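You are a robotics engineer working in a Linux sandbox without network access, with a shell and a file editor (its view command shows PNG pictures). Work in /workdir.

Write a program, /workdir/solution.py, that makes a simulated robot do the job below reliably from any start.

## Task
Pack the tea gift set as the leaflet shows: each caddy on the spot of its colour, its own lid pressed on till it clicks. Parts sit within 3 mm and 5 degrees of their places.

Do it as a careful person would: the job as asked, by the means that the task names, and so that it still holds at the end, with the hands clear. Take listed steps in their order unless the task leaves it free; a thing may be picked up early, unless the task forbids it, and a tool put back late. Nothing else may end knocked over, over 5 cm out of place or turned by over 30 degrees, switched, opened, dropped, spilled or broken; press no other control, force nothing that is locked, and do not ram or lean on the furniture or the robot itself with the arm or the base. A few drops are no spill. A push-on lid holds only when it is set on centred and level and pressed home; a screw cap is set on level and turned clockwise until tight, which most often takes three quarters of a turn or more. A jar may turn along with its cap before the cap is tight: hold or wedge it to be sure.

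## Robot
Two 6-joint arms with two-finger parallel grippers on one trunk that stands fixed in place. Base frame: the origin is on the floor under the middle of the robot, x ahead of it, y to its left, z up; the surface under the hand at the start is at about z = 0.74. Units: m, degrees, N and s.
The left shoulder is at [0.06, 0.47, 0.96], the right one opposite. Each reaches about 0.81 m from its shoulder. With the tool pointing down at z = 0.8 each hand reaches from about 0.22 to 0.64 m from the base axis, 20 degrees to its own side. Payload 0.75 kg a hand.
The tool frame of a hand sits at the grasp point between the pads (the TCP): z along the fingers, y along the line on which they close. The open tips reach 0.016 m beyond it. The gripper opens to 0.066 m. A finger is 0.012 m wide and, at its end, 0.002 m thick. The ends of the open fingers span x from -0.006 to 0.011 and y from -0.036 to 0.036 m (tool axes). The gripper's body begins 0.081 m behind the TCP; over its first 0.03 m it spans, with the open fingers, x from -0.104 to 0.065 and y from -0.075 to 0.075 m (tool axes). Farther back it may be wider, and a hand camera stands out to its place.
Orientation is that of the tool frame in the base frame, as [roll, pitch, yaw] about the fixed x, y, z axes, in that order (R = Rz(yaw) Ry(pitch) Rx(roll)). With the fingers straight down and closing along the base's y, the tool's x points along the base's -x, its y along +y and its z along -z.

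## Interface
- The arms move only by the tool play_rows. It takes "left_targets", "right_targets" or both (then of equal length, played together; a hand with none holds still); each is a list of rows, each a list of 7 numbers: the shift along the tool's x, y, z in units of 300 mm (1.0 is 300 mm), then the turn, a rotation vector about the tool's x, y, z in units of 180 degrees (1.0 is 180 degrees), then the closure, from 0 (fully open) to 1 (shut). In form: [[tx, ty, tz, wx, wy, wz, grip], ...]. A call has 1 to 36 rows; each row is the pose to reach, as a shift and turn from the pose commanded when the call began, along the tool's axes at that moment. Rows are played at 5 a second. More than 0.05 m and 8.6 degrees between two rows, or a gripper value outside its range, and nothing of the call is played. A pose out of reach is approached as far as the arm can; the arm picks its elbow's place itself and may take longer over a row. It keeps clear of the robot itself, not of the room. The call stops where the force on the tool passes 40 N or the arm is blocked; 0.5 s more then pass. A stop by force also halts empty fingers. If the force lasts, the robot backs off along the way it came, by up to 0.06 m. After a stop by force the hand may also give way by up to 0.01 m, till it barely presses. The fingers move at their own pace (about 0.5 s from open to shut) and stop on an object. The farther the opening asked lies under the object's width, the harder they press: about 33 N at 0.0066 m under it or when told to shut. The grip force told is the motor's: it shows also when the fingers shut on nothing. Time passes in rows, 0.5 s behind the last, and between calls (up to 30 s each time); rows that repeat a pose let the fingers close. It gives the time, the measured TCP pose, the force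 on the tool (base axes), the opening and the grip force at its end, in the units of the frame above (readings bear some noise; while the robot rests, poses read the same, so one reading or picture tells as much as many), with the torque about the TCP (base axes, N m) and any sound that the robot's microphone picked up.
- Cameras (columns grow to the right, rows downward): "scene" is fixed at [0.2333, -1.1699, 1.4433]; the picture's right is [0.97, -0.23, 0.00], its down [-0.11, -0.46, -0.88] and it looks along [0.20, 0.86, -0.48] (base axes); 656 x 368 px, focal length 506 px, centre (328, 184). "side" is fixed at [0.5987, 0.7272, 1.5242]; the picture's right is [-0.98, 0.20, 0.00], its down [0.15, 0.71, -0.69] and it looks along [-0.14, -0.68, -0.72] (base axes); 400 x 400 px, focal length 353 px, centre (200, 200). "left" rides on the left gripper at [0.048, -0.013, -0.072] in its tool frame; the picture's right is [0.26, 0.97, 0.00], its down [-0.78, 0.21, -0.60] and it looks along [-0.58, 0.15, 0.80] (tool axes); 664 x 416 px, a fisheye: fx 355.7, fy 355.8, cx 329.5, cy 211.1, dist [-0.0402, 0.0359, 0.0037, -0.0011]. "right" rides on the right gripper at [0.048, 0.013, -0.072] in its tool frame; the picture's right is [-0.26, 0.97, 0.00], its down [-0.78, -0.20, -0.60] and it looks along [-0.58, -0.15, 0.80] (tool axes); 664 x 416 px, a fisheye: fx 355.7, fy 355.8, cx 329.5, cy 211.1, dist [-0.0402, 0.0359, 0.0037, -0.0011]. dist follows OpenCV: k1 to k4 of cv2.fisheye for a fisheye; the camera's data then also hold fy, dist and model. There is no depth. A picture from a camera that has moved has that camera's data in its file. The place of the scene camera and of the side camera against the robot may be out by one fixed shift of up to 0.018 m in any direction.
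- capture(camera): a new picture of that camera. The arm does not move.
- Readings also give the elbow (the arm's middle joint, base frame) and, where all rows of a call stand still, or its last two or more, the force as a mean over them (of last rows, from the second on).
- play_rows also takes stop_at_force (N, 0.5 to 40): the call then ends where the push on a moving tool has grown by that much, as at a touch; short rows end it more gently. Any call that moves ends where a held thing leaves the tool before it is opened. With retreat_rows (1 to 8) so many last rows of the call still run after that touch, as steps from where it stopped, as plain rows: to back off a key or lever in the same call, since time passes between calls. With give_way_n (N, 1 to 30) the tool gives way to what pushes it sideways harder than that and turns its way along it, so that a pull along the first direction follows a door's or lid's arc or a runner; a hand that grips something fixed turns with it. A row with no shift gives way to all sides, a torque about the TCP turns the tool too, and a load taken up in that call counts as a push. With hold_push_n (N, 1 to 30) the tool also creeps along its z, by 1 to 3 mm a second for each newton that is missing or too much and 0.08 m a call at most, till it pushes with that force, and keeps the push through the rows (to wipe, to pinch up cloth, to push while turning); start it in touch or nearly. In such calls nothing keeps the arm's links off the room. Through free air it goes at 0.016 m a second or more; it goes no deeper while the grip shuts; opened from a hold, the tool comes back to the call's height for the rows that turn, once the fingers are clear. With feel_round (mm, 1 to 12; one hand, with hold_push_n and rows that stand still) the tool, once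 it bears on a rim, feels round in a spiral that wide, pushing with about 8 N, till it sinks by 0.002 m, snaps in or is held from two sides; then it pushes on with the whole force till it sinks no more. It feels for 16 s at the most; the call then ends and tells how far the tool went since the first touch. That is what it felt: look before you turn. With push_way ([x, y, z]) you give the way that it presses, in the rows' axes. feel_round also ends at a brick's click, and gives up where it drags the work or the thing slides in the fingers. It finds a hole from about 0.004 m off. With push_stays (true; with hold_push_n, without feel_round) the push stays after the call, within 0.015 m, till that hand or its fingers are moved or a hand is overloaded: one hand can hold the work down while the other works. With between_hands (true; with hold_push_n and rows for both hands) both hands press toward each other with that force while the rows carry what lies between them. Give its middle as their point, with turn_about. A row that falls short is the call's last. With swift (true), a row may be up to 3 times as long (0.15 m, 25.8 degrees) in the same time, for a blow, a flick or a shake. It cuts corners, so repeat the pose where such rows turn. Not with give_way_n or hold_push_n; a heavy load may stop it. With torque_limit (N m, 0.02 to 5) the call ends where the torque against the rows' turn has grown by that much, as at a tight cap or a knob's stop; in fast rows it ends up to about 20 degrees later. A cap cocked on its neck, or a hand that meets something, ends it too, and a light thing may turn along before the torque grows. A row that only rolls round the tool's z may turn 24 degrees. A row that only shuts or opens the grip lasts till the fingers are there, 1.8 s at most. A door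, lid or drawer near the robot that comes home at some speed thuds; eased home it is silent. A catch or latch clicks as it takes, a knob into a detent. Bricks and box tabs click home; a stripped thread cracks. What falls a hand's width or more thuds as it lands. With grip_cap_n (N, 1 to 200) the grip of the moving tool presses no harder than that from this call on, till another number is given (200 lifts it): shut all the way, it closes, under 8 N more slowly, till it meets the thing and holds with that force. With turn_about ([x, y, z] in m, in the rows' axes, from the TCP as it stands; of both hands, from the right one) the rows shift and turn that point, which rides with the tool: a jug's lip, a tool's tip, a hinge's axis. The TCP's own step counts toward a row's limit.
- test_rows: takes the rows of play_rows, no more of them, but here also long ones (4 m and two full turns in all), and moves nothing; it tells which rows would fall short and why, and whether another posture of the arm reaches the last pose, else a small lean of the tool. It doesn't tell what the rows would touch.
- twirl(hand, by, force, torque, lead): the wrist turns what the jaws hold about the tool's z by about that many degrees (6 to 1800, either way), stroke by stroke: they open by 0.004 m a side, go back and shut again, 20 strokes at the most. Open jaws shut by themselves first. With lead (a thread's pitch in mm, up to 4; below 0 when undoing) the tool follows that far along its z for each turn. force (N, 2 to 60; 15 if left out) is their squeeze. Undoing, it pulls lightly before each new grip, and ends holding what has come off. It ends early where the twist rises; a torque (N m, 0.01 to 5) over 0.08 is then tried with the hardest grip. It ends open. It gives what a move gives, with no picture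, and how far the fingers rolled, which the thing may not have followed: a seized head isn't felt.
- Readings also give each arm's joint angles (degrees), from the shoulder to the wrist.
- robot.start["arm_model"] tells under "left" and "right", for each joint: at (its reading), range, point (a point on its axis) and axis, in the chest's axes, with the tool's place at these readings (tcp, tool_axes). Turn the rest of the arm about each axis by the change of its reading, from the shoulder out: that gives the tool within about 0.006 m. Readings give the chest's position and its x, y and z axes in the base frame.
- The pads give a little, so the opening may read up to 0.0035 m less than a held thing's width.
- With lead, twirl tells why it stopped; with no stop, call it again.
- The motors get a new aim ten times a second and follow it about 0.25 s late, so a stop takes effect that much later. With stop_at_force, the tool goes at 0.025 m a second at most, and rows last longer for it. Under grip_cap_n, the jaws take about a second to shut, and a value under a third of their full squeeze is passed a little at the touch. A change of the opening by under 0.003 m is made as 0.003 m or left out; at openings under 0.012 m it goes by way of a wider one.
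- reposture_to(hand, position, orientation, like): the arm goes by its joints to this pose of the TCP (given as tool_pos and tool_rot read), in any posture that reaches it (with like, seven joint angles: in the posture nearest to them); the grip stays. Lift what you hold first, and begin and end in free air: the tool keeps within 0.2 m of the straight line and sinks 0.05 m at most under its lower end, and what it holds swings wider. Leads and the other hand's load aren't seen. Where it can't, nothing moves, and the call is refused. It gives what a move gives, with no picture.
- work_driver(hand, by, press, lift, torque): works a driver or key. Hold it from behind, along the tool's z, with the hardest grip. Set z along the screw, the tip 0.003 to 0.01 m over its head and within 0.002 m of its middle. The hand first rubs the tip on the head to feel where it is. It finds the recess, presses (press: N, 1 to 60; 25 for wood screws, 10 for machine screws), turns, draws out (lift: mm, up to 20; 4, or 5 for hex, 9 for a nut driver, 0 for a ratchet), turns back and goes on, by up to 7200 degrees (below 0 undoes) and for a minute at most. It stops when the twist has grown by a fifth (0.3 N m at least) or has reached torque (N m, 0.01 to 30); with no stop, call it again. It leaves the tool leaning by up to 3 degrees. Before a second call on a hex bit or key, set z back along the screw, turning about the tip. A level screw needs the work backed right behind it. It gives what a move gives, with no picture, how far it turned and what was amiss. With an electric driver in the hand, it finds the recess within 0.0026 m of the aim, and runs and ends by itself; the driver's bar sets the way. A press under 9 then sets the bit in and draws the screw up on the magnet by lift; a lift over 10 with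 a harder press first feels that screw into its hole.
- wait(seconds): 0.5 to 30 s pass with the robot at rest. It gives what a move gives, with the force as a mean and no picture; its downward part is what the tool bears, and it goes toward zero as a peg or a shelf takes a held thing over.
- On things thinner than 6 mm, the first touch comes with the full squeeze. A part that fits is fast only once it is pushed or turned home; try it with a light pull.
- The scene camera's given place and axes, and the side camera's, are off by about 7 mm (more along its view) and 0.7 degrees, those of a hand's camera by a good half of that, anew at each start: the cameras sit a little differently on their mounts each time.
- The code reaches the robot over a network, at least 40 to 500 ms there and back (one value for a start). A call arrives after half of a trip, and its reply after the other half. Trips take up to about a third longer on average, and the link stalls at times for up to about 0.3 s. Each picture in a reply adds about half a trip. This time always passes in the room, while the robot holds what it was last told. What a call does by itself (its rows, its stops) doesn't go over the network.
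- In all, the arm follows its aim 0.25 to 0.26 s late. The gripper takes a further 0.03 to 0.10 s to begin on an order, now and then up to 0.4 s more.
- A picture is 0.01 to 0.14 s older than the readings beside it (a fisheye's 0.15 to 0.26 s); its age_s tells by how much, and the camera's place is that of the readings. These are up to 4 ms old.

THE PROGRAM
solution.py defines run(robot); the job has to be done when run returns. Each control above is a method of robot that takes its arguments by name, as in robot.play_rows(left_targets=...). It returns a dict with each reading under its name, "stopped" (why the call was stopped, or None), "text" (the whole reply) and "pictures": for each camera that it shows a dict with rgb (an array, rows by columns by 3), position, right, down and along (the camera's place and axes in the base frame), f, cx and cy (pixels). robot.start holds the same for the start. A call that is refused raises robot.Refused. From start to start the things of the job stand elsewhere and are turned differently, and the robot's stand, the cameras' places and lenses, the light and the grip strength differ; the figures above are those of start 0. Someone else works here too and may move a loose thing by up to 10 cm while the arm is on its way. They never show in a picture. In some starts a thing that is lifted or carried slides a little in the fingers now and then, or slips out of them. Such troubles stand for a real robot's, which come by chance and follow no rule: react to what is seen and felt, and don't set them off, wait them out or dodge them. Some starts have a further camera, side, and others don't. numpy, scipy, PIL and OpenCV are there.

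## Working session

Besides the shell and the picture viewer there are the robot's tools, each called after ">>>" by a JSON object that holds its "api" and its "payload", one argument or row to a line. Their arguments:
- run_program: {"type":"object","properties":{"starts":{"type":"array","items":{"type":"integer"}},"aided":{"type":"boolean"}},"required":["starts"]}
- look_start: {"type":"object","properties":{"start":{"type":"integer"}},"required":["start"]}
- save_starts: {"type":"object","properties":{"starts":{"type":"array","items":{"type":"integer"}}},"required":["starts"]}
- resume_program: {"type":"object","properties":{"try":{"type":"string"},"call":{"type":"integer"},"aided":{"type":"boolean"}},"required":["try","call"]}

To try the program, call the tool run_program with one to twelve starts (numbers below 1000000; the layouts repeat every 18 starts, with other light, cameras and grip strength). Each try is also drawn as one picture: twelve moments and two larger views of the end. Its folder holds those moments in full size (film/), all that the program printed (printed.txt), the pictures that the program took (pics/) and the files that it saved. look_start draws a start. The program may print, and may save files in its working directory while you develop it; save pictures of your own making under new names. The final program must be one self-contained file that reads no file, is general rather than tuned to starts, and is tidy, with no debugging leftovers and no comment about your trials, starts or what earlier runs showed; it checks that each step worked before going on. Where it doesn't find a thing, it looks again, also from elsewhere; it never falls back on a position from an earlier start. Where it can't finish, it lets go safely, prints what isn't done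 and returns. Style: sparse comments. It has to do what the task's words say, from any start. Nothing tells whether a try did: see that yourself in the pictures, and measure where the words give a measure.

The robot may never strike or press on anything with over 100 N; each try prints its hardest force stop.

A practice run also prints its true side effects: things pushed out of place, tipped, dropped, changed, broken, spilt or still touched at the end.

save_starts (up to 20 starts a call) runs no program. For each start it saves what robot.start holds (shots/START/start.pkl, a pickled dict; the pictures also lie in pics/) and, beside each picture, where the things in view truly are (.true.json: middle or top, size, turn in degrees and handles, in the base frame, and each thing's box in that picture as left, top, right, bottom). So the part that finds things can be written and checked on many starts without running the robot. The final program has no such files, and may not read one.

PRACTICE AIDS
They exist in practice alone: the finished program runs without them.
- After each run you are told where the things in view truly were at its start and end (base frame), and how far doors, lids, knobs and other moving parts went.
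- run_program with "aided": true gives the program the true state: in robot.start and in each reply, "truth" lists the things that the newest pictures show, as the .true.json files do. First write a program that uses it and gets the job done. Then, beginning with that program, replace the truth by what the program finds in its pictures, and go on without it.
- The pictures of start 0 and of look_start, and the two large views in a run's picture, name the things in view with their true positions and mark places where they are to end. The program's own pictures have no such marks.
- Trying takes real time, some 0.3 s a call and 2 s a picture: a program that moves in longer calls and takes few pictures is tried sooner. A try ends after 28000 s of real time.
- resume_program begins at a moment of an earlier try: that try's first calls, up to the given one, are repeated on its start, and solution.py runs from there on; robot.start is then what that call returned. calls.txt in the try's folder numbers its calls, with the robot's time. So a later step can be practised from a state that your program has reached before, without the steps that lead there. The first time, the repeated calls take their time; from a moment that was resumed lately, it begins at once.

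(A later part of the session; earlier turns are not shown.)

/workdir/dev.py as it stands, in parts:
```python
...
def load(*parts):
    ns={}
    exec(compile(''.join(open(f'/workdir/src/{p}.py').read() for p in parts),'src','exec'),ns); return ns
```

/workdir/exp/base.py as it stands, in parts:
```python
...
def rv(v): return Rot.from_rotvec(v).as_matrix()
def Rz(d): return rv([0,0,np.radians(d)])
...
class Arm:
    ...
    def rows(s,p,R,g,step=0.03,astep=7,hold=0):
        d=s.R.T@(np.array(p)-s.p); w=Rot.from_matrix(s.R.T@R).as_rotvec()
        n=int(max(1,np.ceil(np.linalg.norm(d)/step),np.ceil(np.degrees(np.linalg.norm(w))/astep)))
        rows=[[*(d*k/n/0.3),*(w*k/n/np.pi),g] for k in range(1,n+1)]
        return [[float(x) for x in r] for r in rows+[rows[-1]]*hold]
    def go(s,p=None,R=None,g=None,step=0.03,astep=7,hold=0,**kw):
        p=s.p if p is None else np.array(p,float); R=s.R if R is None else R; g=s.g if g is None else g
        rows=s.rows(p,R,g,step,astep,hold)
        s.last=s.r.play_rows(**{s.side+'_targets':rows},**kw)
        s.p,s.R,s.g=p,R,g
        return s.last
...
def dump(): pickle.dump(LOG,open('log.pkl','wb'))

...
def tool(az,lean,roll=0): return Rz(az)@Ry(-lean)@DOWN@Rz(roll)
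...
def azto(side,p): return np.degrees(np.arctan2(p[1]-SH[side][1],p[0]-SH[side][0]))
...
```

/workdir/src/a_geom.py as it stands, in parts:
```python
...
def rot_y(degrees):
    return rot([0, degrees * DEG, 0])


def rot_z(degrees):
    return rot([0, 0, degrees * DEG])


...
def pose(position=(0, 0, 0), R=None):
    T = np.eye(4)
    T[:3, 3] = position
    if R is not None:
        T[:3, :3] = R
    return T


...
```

View /workdir/v/a.png

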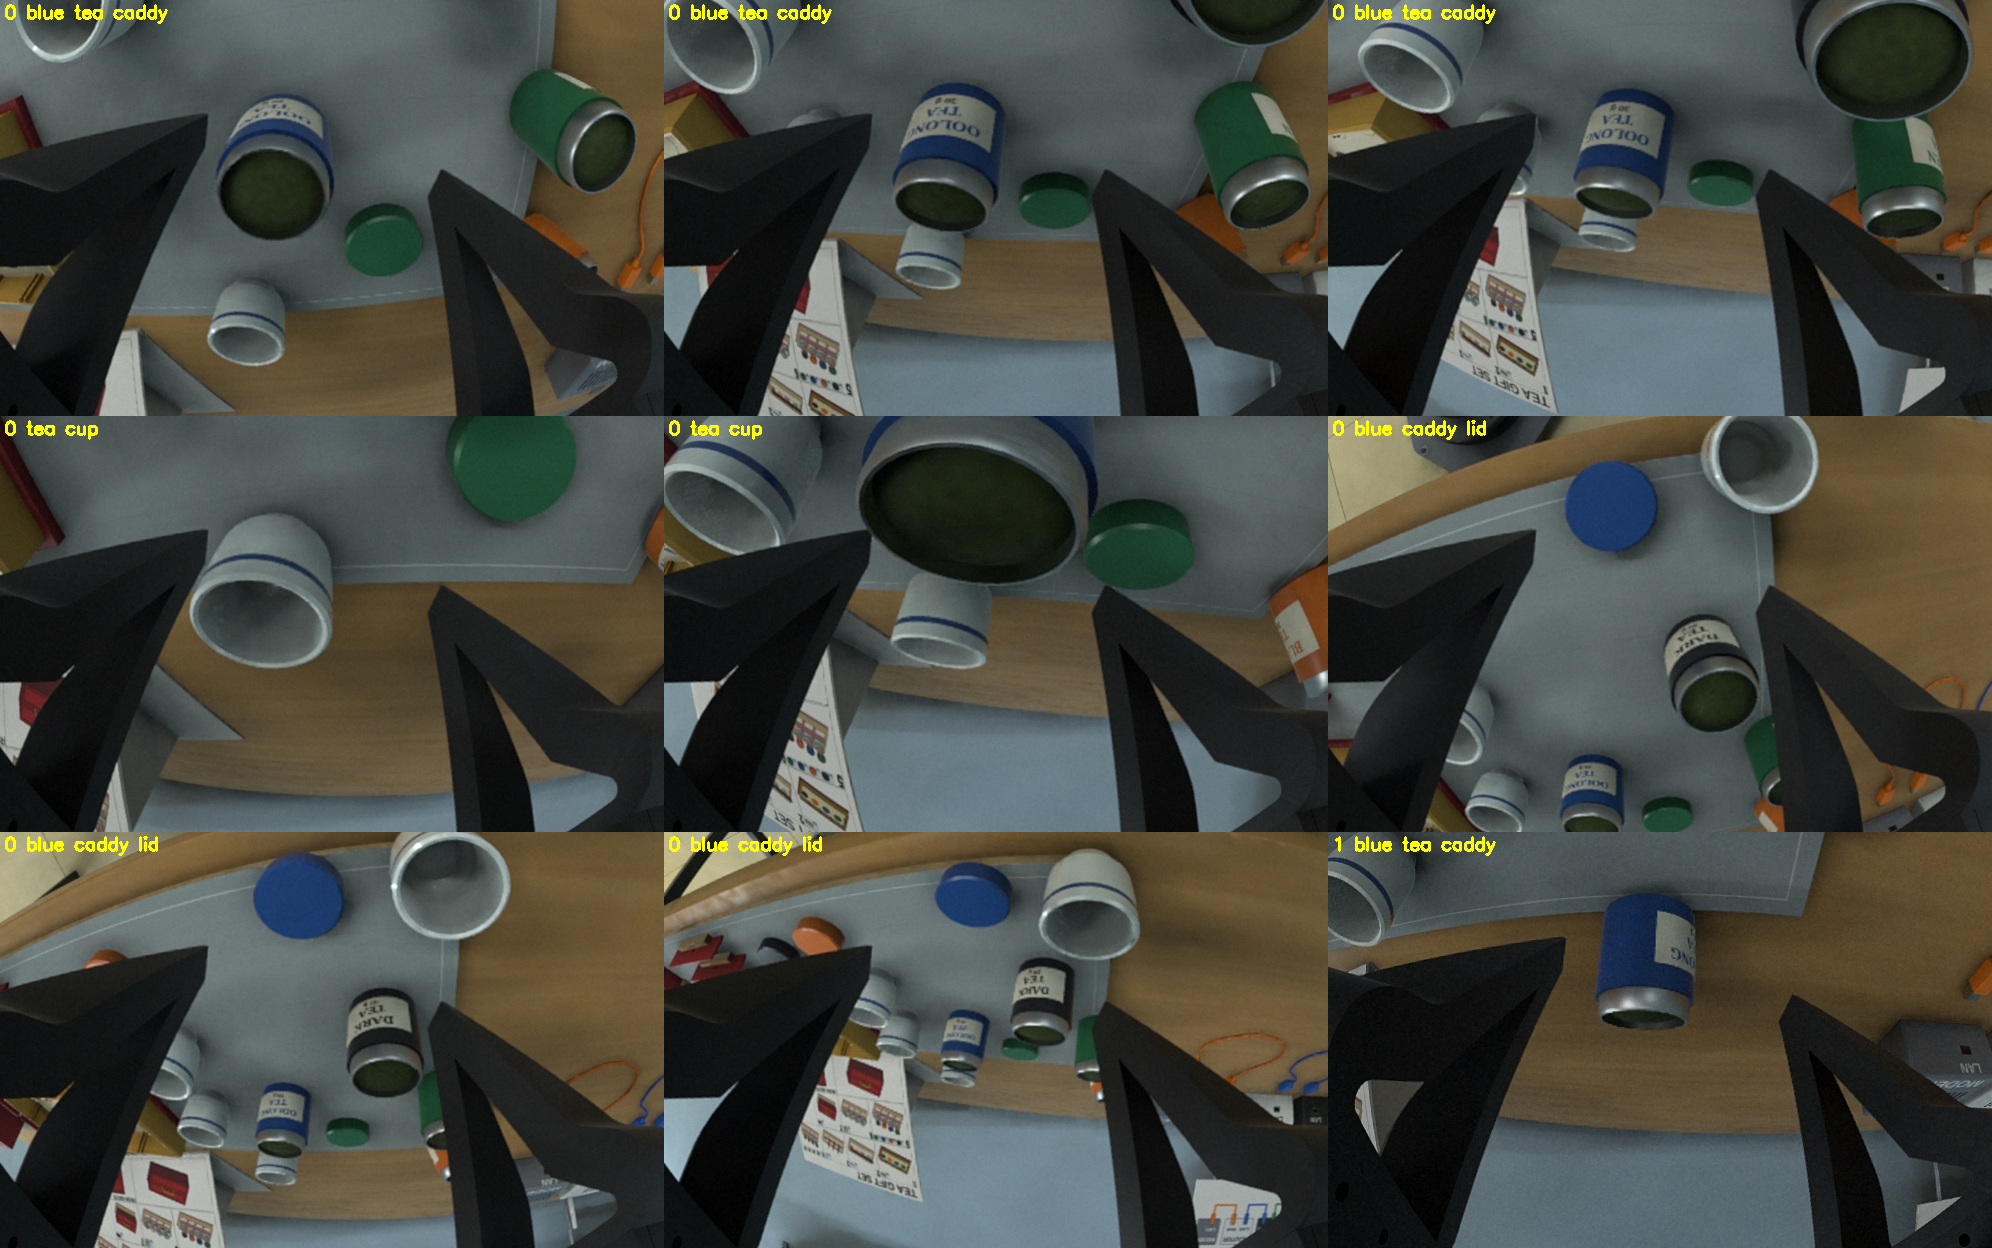

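View /workdir/v/b.png

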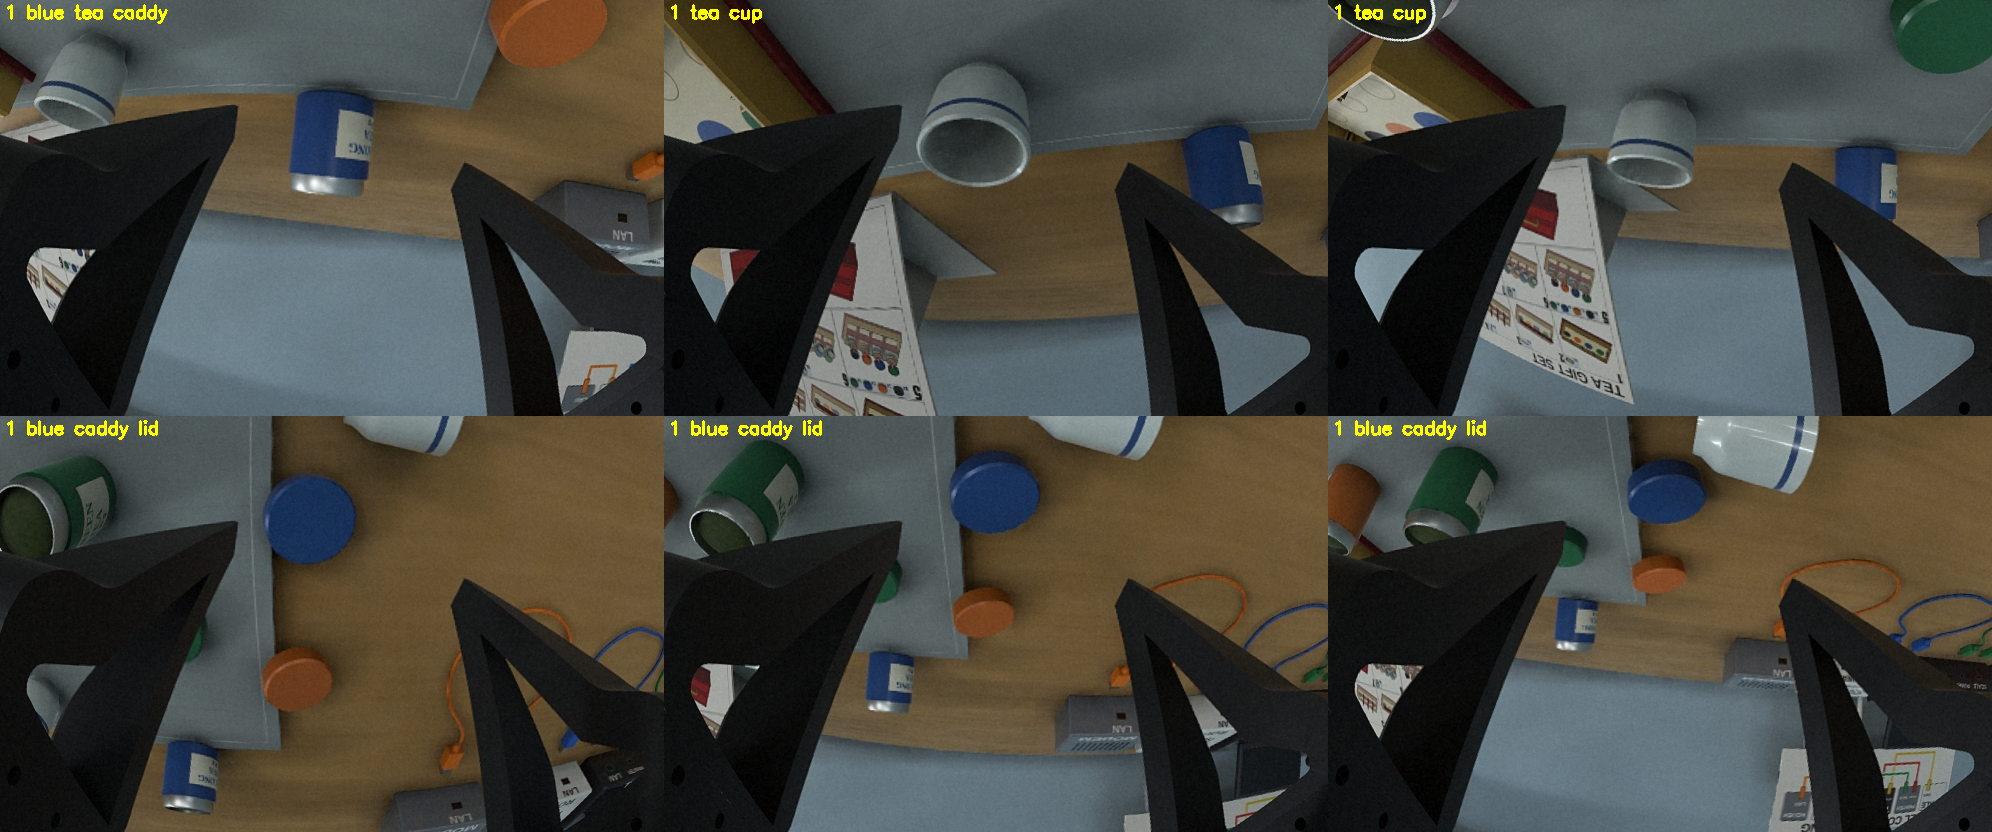

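```bash
cd /workdir && cat > t8.py <<'E'
from ba import *
SH={'left':np.array([0.06,0.47,0.96]),'right':np.array([0.06,-0.47,0.96])}
def chain(side,q):
    q1,q2,q4,q5,q6,q7=q; sg=1 if side=='right' else -1
    R=rot_z(sg*q1); p=SH[side].copy(); ax=[sg*UP]; pt=[p]
    ax.append(R[:,1]); pt.append(p); R=R@rot_y(q2); p=p+R@[0.06,0,0.3]
    ax.append(R[:,1]); pt.append(p); R=R@rot_y(q4); p=p+R@[0,0,0.3]
    ax.append(sg*R[:,2]); pt.append(p); R=R@rot_z(sg*q5)
    ax.append(R[:,1]); pt.append(p); R=R@rot_y(q6)
    ax.append(sg*R[:,2]); pt.append(p); R=R@rot_z(sg*q7); p=p+R@[0,0,0.1997]
    return np.array(ax),np.array(pt),pose(p,R)
def jac(ax,pt,c): return np.vstack([np.cross(ax,c-pt).T,ax.T])
def torques(ax,pt,F):
    ms=[(0.8,(pt[1]+pt[2])/2,1),(0.6,(pt[2]+pt[3])/2,2),(0.4,pt[3]+0.05*F[:3,2],4),(0.6,pt[3]+0.1*F[:3,2]-0.01*F[:3,0],5)]
    t=np.zeros(6)
    for m,c,last in ms:
        for j in range(last+1): t[j]+=ax[j]@np.cross(c-pt[j],[0,0,-9.81*m])
    return t
def tp(d,side): return pose(d[side+'_tool_pos'],Rotation.from_euler('xyz',d[side+'_tool_rot'],degrees=True).as_matrix())
if __name__=='__main__':
  for s in (0,7):
    L=pickle.load(open(f'runs/003_start{s}/log.pkl','rb')); prev=None
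    for x in L:
        if x['tag']!='tray' or x['cmd'][0]!='left': continue
        side='left'; q=np.delete(x['read'][side+'_joint angles'],2); ax,pt,F=chain(side,q); T=tp(x['read'],side)
        g=gap(T,pose(x['cmd'][1],x['cmd'][2])); e=np.linalg.solve(jac(ax,pt,F[:3,3]),g)/DEG
        if prev is not None: print(e.round(2),'dq',(q-prev).round(0),'tau',torques(ax,pt,F)[1:5].round(1),'mm',(g[:3]*1e3).round(1))
        prev=q
    print()
  d=pickle.load(open('shots/0/start.pkl','rb')); print([ (j['range']) for j in d['arm_model']['left']['joints']] if 'joints' in d['arm_model']['left'] else d['arm_model']['left'])
  print(x['read']['text'])
E
python t8.py
```

```text
[-0.13  1.26 -0.15  0.28  0.11 -0.64] dq [  3.  -2.  23.  16. -37.  15.] tau [ 8.2  3.8 -0.2  0.3] mm [ -0.9   1.4 -11.6]
[-0.24 -0.04  0.1   0.06 -0.11 -0.47] dq [ 18.   2. -24. -26.  40. 100.] tau [8.4 3.9 0.1 0.1] mm [ 1.6  1.3 -0.2]
[-0.12 -0.79  0.31  0.35  0.35 -0.14] dq [  1.   8.   2.  -8. -27. -11.] tau [9.1 4.  0.2 0.3] mm [-0.4  1.4  5.9]
[ 0.15  1.32  0.12  0.11 -0.44  0.1 ] dq [ 13.  -3.  11. -31.   8.  38.] tau [ 8.5  3.7  0.5 -0. ] mm [ -2.4   0.2 -13.7]
[-0.12 -0.52  1.05  0.06 -0.46 -0.04] dq [-23.  -9.  -8.  42.   9. -66.] tau [8.3 4.  0.  0.2] mm [-1.1  2.5 -0.8]
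[ 0.04  0.82 -1.94 -0.2   1.2   1.02] dq [-16.  26. -32.  32.   7. -74.] tau [ 9.7  4.  -0.4  0.1] mm [ 0.4 -0.5  1.4]
[ 0.38  2.33 -1.53  0.2   0.59 -0.06] dq [ 13. -16.  27. -25. -16.  40.] tau [ 9.   4.  -0.1  0.3] mm [ -2.1  -4.4 -15.6]
[-0.17  0.96  0.04  0.25  0.32  0.24] dq [ -5.  -0.  -2.  -3.  12. -15.] tau [ 8.8  3.9 -0.1  0.1] mm [-1.5  2.2 -9.8]
[-0.12  1.35 -0.61  0.58  0.49 -0.38] dq [ 13. -10.  26. -12. -34.  51.] tau [8.1 3.8 0.1 0.3] mm [ -0.4   0.6 -10.4]
[-0.16  1.08  0.99  0.24 -0.65 -0.32] dq [-19.  -7.   3.  24.  15. -51.] tau [ 7.5  3.7 -0.2  0.2] mm [ -3.1   3.1 -14.5]
[ 0.23 -0.21  0.17  0.    0.47  0.03] dq [ 12.   1.  -1.  -4. -13.  23.] tau [ 7.7  3.9 -0.1  0.4] mm [-3.3 -0.3  0.3]
[ 0.02 -0.16  0.09  0.12  0.29  0.04] dq [  6.  13. -30. -15.  26.  37.] tau [8.8 4.1 0.1 0.3] mm [-1.3  0.6  0.8]
[ 0.11  0.2  -0.43 -0.37  0.19  0.54] dq [ -8.  -1.  17.  23. -26. -74.] tau [ 8.7  3.9 -0.2  0.3] mm [ 0.4 -1.   0.1]
[-0.04  0.09  0.22  0.13 -0.05  0.03] dq [ -4.  13. -32.  -5.  29. -12.] tau [ 9.5  4.1 -0.2  0.2] mm [-0.6  0.4 -2.2]
[ 0.03  2.1  -1.09 -0.09  0.37  0.32] dq [ -8.  -3.  16.  23.  -9. -30.] tau [ 9.1  3.9 -0.4  0.1] mm [ -0.4  -0.3 -16.1]
[-0.1   0.13  0.01  0.03  0.03 -0.06] dq [ 30. -14.  20. -58. -18. 152.] tau [8.3 3.9 0.2 0.3] mm [ 0.6  0.8 -1.5]
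[-0.03  1.56 -0.89  0.33  0.38 -0.17] dq [ -8.  -7.  18.   8. -20. -27.] tau [7.6 3.8 0.1 0.5] mm [  1.1  -1.1 -10.4]
[ 0.1   0.7   0.36 -0.16 -0.05  0.16] dq [  9.  -1.  -6. -18.  25.  36.] tau [7.5 3.7 0.3 0.2] mm [-1.7  1.7 -8.3]
[ 0.04  1.24 -0.42 -0.1   0.33  0.36] dq [-14.  -8.  10.  16. -12. -61.] tau [6.8 3.8 0.1 0.4] mm [ 0.2 -0.1 -8.8]
[-0.12 -0.14  0.29 -0.27 -0.01 -0.46] dq [ 12.  23. -38.  -2.  29.  66.] tau [8.7 3.9 0.3 0.2] mm [ 1.2  2.  -0. ]
[-0.04  1.23 -0.99 -0.12  0.9   0.22] dq [-13.  -6.  20.  23. -29. -94.] tau [ 8.3  3.9 -0.1  0.4] mm [ 0.5 -0.  -7.8]
[-0.07 -0.05 -0.33  0.39  0.21 -0.86] dq [ 21.   2.  -9. -42.  20.  81.] tau [8.5 3.9 0.4 0.1] mm [ 0.2 -0.4  1.7]
[-0.09  1.47 -2.9  -0.05  1.63 -0.14] dq [-12.  18. -34.  25.  19. -24.] tau [9.6 4.  0.2 0.2] mm [ 2.6 -1.2  0.1]

[ 0.04  0.48 -1.49  0.36  1.7  -0.33] dq [ 10.   4.  -4.  -5. -10.  21.] tau [ 9.7  4.2 -0.1  0.4] mm [-2.2 -0.5  2.1]
[ 0.12  1.99 -1.22  0.36  0.72 -0.42] dq [  7.  -6.  19. -15. -23.  33.] tau [9.4 4.2 0.1 0.5] mm [ -1.6  -1.1 -16.2]
[-0.12 -0.05  0.42 -0.01 -0.27 -0.09] dq [  7.  -0.  -8. -17.  23.  30.] tau [9.3 4.1 0.3 0.3] mm [ 0.7  1.3 -1.9]
[ 0.02  1.63 -0.99  0.11  0.66  0.04] dq [-11. -10.  17.  13. -13. -54.] tau [8.8 4.1 0.1 0.4] mm [  0.2  -0.7 -12. ]
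[ 0.14 -0.24  0.21  0.2   0.27 -0.05] dq [  7.   6.  -2.  -3. -16.  36.] tau [9.2 4.2 0.1 0.5] mm [-2.2 -0.   0.7]
[-0.16 -0.29  0.14  0.15  0.15 -0.19] dq [-15.   5.  -9.  34.   7. -61.] tau [ 9.5  4.2 -0.2  0.4] mm [0.6 1.3 2.2]
[ 0.16  0.25 -0.7   0.28  0.44 -0.  ] dq [ -0.   7. -20.  -7.  24.   4.] tau [ 9.8  4.2 -0.2  0.3] mm [-1.5 -2.4  1.4]
[ 0.26  1.51 -0.21  0.18  0.27  0.07] dq [  8.  -8.  20. -13. -23.   6.] tau [ 9.5  4.2 -0.   0.5] mm [ -4.   -0.7 -16.8]
[ 0.06  1.23 -0.59  0.22  0.35 -0.21] dq [  3. -15.  26. -14.  -6.  51.] tau [8.2 3.9 0.1 0.4] mm [-0.5 -0.7 -9.5]
[-0.04 -0.74  1.08 -0.1  -0.58  0.57] dq [  1.   6. -11.  -3.   4.  -8.] tau [8.8 4.  0.2 0.4] mm [-1.1  2.   1.8]
[-0.07 -0.84  1.23  0.47 -0.25 -0.07] dq [-14.   4. -15.  30.  13. -78.] tau [ 9.2  4.2 -0.2  0.4] mm [-2.6  1.7  1.8]
[ 0.19  1.48 -0.51  0.23  0.19 -0.14] dq [ 10.  -4.  22. -20. -23.  59.] tau [8.7 3.9 0.  0.5] mm [ -2.3  -1.  -13.1]
[-0.14  1.63 -0.09  0.33  0.31 -0.44] dq [ 1. -5. -5. -3. 13. 16.] tau [8.5 4.1 0.1 0.4] mm [ -0.7   2.1 -17.4]
[-0.14 -0.11 -0.15  0.21  0.38 -0.16] dq [ -4.  16. -22.  15.   2. -30.] tau [ 9.6  4.2 -0.1  0.5] mm [0.5 0.9 1.7]
[-0.04  1.73 -1.14  0.42  0.84 -0.27] dq [ -0. -13.  24.  -4. -14.  -6.] tau [ 8.7  4.1 -0.   0.5] mm [  0.2  -0.8 -12.9]
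[ 0.02 -0.01 -0.35  0.12  0.49  0.31] dq [ -8.  18. -38.  14.  31. -30.] tau [ 9.8  4.2 -0.2  0.3] mm [-0.9 -0.4  1.9]
[ 0.2  -0.3   0.07  0.07  0.32 -0.16] dq [ 23.  -7.  17. -42.  -4.  96.] tau [9.3 4.  0.3 0.2] mm [-2.1 -0.5  2.5]
[ 0.04  0.08 -0.63  0.1   0.91  0.01] dq [ -7.   0.   2.   6. -10. -32.] tau [9.4 4.1 0.2 0.3] mm [-0.1  0.3  1.9]
[ 0.27  1.59 -1.03 -0.13  0.45  0.3 ] dq [-11. -17.  29.  31. -17. -64.] tau [ 8.1  3.9 -0.1  0.4] mm [ -0.7  -3.  -10.5]
[ 0.25  0.18 -0.58  0.3   0.61 -0.38] dq [ 15.  17. -30. -31.   9.  57.] tau [9.5 4.2 0.2 0.5] mm [-2.3 -2.   0.6]
[-0.12  1.78 -1.11  0.62  0.52 -0.55] dq [  1.  -1.   9. -14.   6.  43.] tau [9.2 3.9 0.3 0.2] mm [  0.1   1.  -13.9]
[-0.07  1.49 -0.83 -0.27  0.37  0.3 ] dq [ -4. -12.  18.   4. -15. -18.] tau [8.4 3.9 0.2 0.3] mm [  1.9   0.4 -10.6]
[-0.08 -0.02 -0.32 -0.24  0.4   0.37] dq [ -18.   11.  -23.   59.   11. -100.] tau [ 9.3  4.1 -0.3  0.4] mm [0.7 0.6 1.5]

{'at': [51.01, 11.31, 0.01, 80.59, -0.03, 89.01, 50.8], 'range': [[-175.0, 175.0], [-104.0, 70.0], [0.0, 0.0], [2.0, 178.0], [-175.0, 175.0], [-105.0, 126.0], [-175.0, 175.0]], 'point': [[0.06, 0.47, -0.0481], [0.06, 0.47, 0.0], [0.06, 0.47, 0.0], [0.1338, 0.3789, 0.2825], [0.2595, 0.2235, 0.2759], [0.3224, 0.1458, 0.2725], [0.3214, 0.1471, 0.1678]], 'axis': [[0.0, 0.0, -1.0], [0.7773, 0.6291, 0.0], [0.0, 0.0, 0.0], [0.7773, 0.6291, 0.0], [-0.6288, 0.7769, 0.0332], [0.7773, 0.6291, 0.0004], [0.0097, -0.0126, 0.9999]], 'slides': [False, False, False, False, False, False, False], 'tcp': [0.3205, 0.1483, 0.0728], 'tool_axes': [[-1.0, 0.0028, 0.0089], [0.003, 0.9999, 0.0126], [-0.0089, 0.0126, -0.9999]]}
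time: 182.5
left_tool_pos: [0.3417, 0.4399, 1.0254]
left_tool_rot: [178.7, -7.3, -179.6]
left_ft_force: [0.0, 0.7, -0.4]
left_mean force: [0.1, 0.09, 0.01]
left_moment: [-0.01, 0.02, -0.01]
left_width: 0.0659
left_finger_force: 0.1
left_joint angles: [6.4, -9.0, 0.0, 107.0, -0.4, 89.4, 6.7]
left_elbow: [0.0721, 0.4689, 1.266]
right_tool_pos: [0.3612, -0.2013, 0.9474]
right_tool_rot: [-179.8, -0.5, -179.9]
right_ft_force: [3.5, 2.2, -0.3]
right_mean force: [3.07, 2.76, -0.54]
right_moment: [0.01, 0.01, 0.01]
right_width: 0.0
right_finger_force: 25.6
right_joint angles: [41.6, 12.0, 0.0, 96.2, 0.2, 72.3, 41.4]
right_elbow: [0.1498, -0.39, 1.2412]
right joints allow a turn about the tool's z of: [130.0, -210.0]
chest position: [0.0002, 0.0, 0.96]
chest axes: [[1.0, 0.0, 0.0], [0.0, 1.0, 0.0], [0.0, 0.0, 1.0]]
```

```bash
cd /workdir && cat > exp/e3.py <<'E'
def run(robot):
    A={'left':Arm(robot,'left'),'right':Arm(robot,'right')}
    P={'left':np.array([0.52,0.16,0.90]),'right':np.array([0.45,-0.30,0.92])}
    lean={'left':28,'right':5}
    for s in A: A[s].go(P[s]+[0,0,0.05],tool(azto(s,P[s]),lean[s]),0.)
    for s in A: A[s].go(P[s])
    out=[]
    def both(tag,d=(0,0,0),w=(0,0,0),hold=0):
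        kw={}
        for s,a in A.items():
            Z=Rz(azto(s,P[s])); p=a.p+Z@np.array(d)*1e-3; R=rv(Z@np.radians(w))@a.R
            kw[s+'_targets']=a.rows(p,R,0.,hold=hold); a.p,a.R=p,R
        r=robot.play_rows(**kw); log(tag,r)
    def log(tag,r): out.append((tag,{k:v for k,v in r.items() if k not in('text','pictures','truth')},{s:(a.p.copy(),a.R.copy()) for s,a in A.items()}))
    for k in range(6): log('wait',robot.wait(seconds=0.5))
    for tag,d,n in (('z+',(0,0,2),14),('z-',(0,0,-2),16),('r+',(1.5,0,0),10),('r-',(-1.5,0,0),14),('r+',(1.5,0,0),8),('t+',(0,1,0),8),('t-',(0,-1,0),12)):
        for k in range(n): both(tag,d)
    for tag,w in (('wx',(.5,0,0)),('wy',(0,.5,0)),('wz',(0,0,.5))):
        for k in range(4): both(tag+'+',w=w)
        for k in range(5): both(tag+'-',w=-np.array(w))
    both('up',(0,0,40))
    for k in range(6): log('wait',robot.wait(seconds=0.5))
    log('wait5',robot.wait(seconds=5))
    for k in range(5): both('dn',(0,0,-10))
    for k in range(3): both('up',(0,0,30)); both('dn',(0,0,-30))
    both('r',(30,0,0)); both('r',(-30,0,0));both('t',(0,30,0)); both('t',(0,-30,0))
    for k in range(3): both('still')
    pickle.dump(out,open('log.pkl','wb'))
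E
cat exp/base.py exp/e3.py > solution.py
```

```text
(no output)
```

>>> {"api": "run_program", "payload": {
  "starts": [0,2]
}}

```text
start 0: the program ran to its end; ended at 157 s after 145 calls; force stops 0; side effects: none; picture: runs/004_start0/film.png
truly, at the start (base frame, m): long divider middle [0.485, -0.22, 0.765], turned 0.0 degrees; short divider middle [0.33, -0.02, 0.765], turned -90.0 degrees; short divider middle [0.37, -0.02, 0.765], turned -90.0 degrees; short divider middle [0.41, -0.02, 0.765], turned -90.0 degrees; green tea caddy middle [0.518, 0.427, 0.778], turned -141.0 degrees; tea cup middle [0.639, 0.237, 0.773], turned 40.0 degrees; blue tea caddy middle [0.525, 0.28, 0.778], turned -90.0 degrees; tea cup middle [0.525, 0.195, 0.773], turned -90.0 degrees; orange tea caddy middle [0.619, 0.444, 0.775], turned 30.0 degrees; tea cup middle [0.431, 0.208, 0.773], turned 61.0 degrees; black tea caddy middle [0.423, 0.378, 0.778], turned -74.0 degrees; tea cup middle [0.31, 0.414, 0.773], turned 24.0 degrees; case cover middle [0.487, -0.41, 0.803], turned -1.0 degrees; green caddy lid middle [0.597, 0.329, 0.756], turned 73.0 degrees; blue caddy lid middle [0.325, 0.342, 0.756], turned -86.0 degrees; orange caddy lid middle [0.355, 0.186, 0.756], turned -81.0 degrees
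truly, at the end (base frame, m): long divider middle [0.485, -0.22, 0.765], turned 0.0 degrees; short divider middle [0.33, -0.02, 0.765], turned -90.0 degrees; short divider middle [0.37, -0.02, 0.765], turned -90.0 degrees; short divider middle [0.41, -0.02, 0.765], turned -90.0 degrees; green tea caddy middle [0.518, 0.427, 0.778], turned -141.0 degrees; tea cup middle [0.639, 0.237, 0.773], turned 40.0 degrees; blue tea caddy middle [0.525, 0.28, 0.778], turned -90.0 degrees; tea cup middle [0.525, 0.195, 0.773], turned -90.0 degrees; orange tea caddy middle [0.619, 0.444, 0.775], turned 30.0 degrees; tea cup middle [0.431, 0.208, 0.773], turned 61.0 degrees; black tea caddy middle [0.423, 0.378, 0.778], turned -74.0 degrees; tea cup middle [0.31, 0.414, 0.773], turned 24.0 degrees; case cover middle [0.487, -0.41, 0.803], turned -1.0 degrees; green caddy lid middle [0.597, 0.329, 0.756], turned 73.0 degrees; blue caddy lid middle [0.325, 0.342, 0.756], turned -86.0 degrees; orange caddy lid middle [0.355, 0.186, 0.756], turned -81.0 degrees

start 2: the program ran to its end; ended at 138 s after 145 calls; force stops 0; side effects: none; picture: runs/004_start2/film.png
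truly, at the start (base frame, m): long divider middle [0.485, -0.22, 0.765], turned 0.0 degrees; short divider middle [0.33, -0.02, 0.765], turned -90.0 degrees; short divider middle [0.37, -0.02, 0.765], turned -90.0 degrees; short divider middle [0.41, -0.02, 0.765], turned -90.0 degrees; green tea caddy middle [0.605, 0.28, 0.778], turned -90.0 degrees; tea cup middle [0.589, 0.176, 0.773], turned -80.0 degrees; blue tea caddy middle [0.525, 0.28, 0.778], turned -90.0 degrees; tea cup middle [0.373, 0.449, 0.764], turned 15.0 degrees; orange tea caddy middle [0.388, 0.29, 0.778], turned 0.0 degrees; tea cup middle [0.362, 0.373, 0.773], turned 165.0 degrees; black tea caddy middle [0.361, 0.122, 0.778], turned 43.0 degrees; tea cup middle [0.349, 0.215, 0.773], turned -141.0 degrees; case cover middle [0.474, -0.38, 0.803], turned -15.0 degrees; green caddy lid middle [0.643, 0.436, 0.754], turned 112.0 degrees; blue caddy lid middle [0.517, 0.396, 0.756], turned 52.0 degrees; orange caddy lid middle [0.445, 0.365, 0.756], turned 90.0 degrees
truly, at the end (base frame, m): long divider middle [0.485, -0.22, 0.765], turned 0.0 degrees; short divider middle [0.33, -0.02, 0.765], turned -90.0 degrees; short divider middle [0.37, -0.02, 0.765], turned -90.0 degrees; short divider middle [0.41, -0.02, 0.765], turned -90.0 degrees; green tea caddy middle [0.605, 0.28, 0.778], turned -90.0 degrees; tea cup middle [0.589, 0.176, 0.773], turned -80.0 degrees; blue tea caddy middle [0.525, 0.28, 0.778], turned -90.0 degrees; tea cup middle [0.373, 0.449, 0.764], turned 15.0 degrees; orange tea caddy middle [0.388, 0.29, 0.778], turned 0.0 degrees; tea cup middle [0.362, 0.373, 0.773], turned 165.0 degrees; black tea caddy middle [0.361, 0.122, 0.778], turned 43.0 degrees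; tea cup middle [0.349, 0.215, 0.773], turned -141.0 degrees; case cover middle [0.474, -0.38, 0.803], turned -15.0 degrees; green caddy lid middle [0.643, 0.436, 0.754], turned 112.0 degrees; blue caddy lid middle [0.517, 0.396, 0.756], turned 52.0 degrees; orange caddy lid middle [0.445, 0.365, 0.756], turned 90.0 degrees
```

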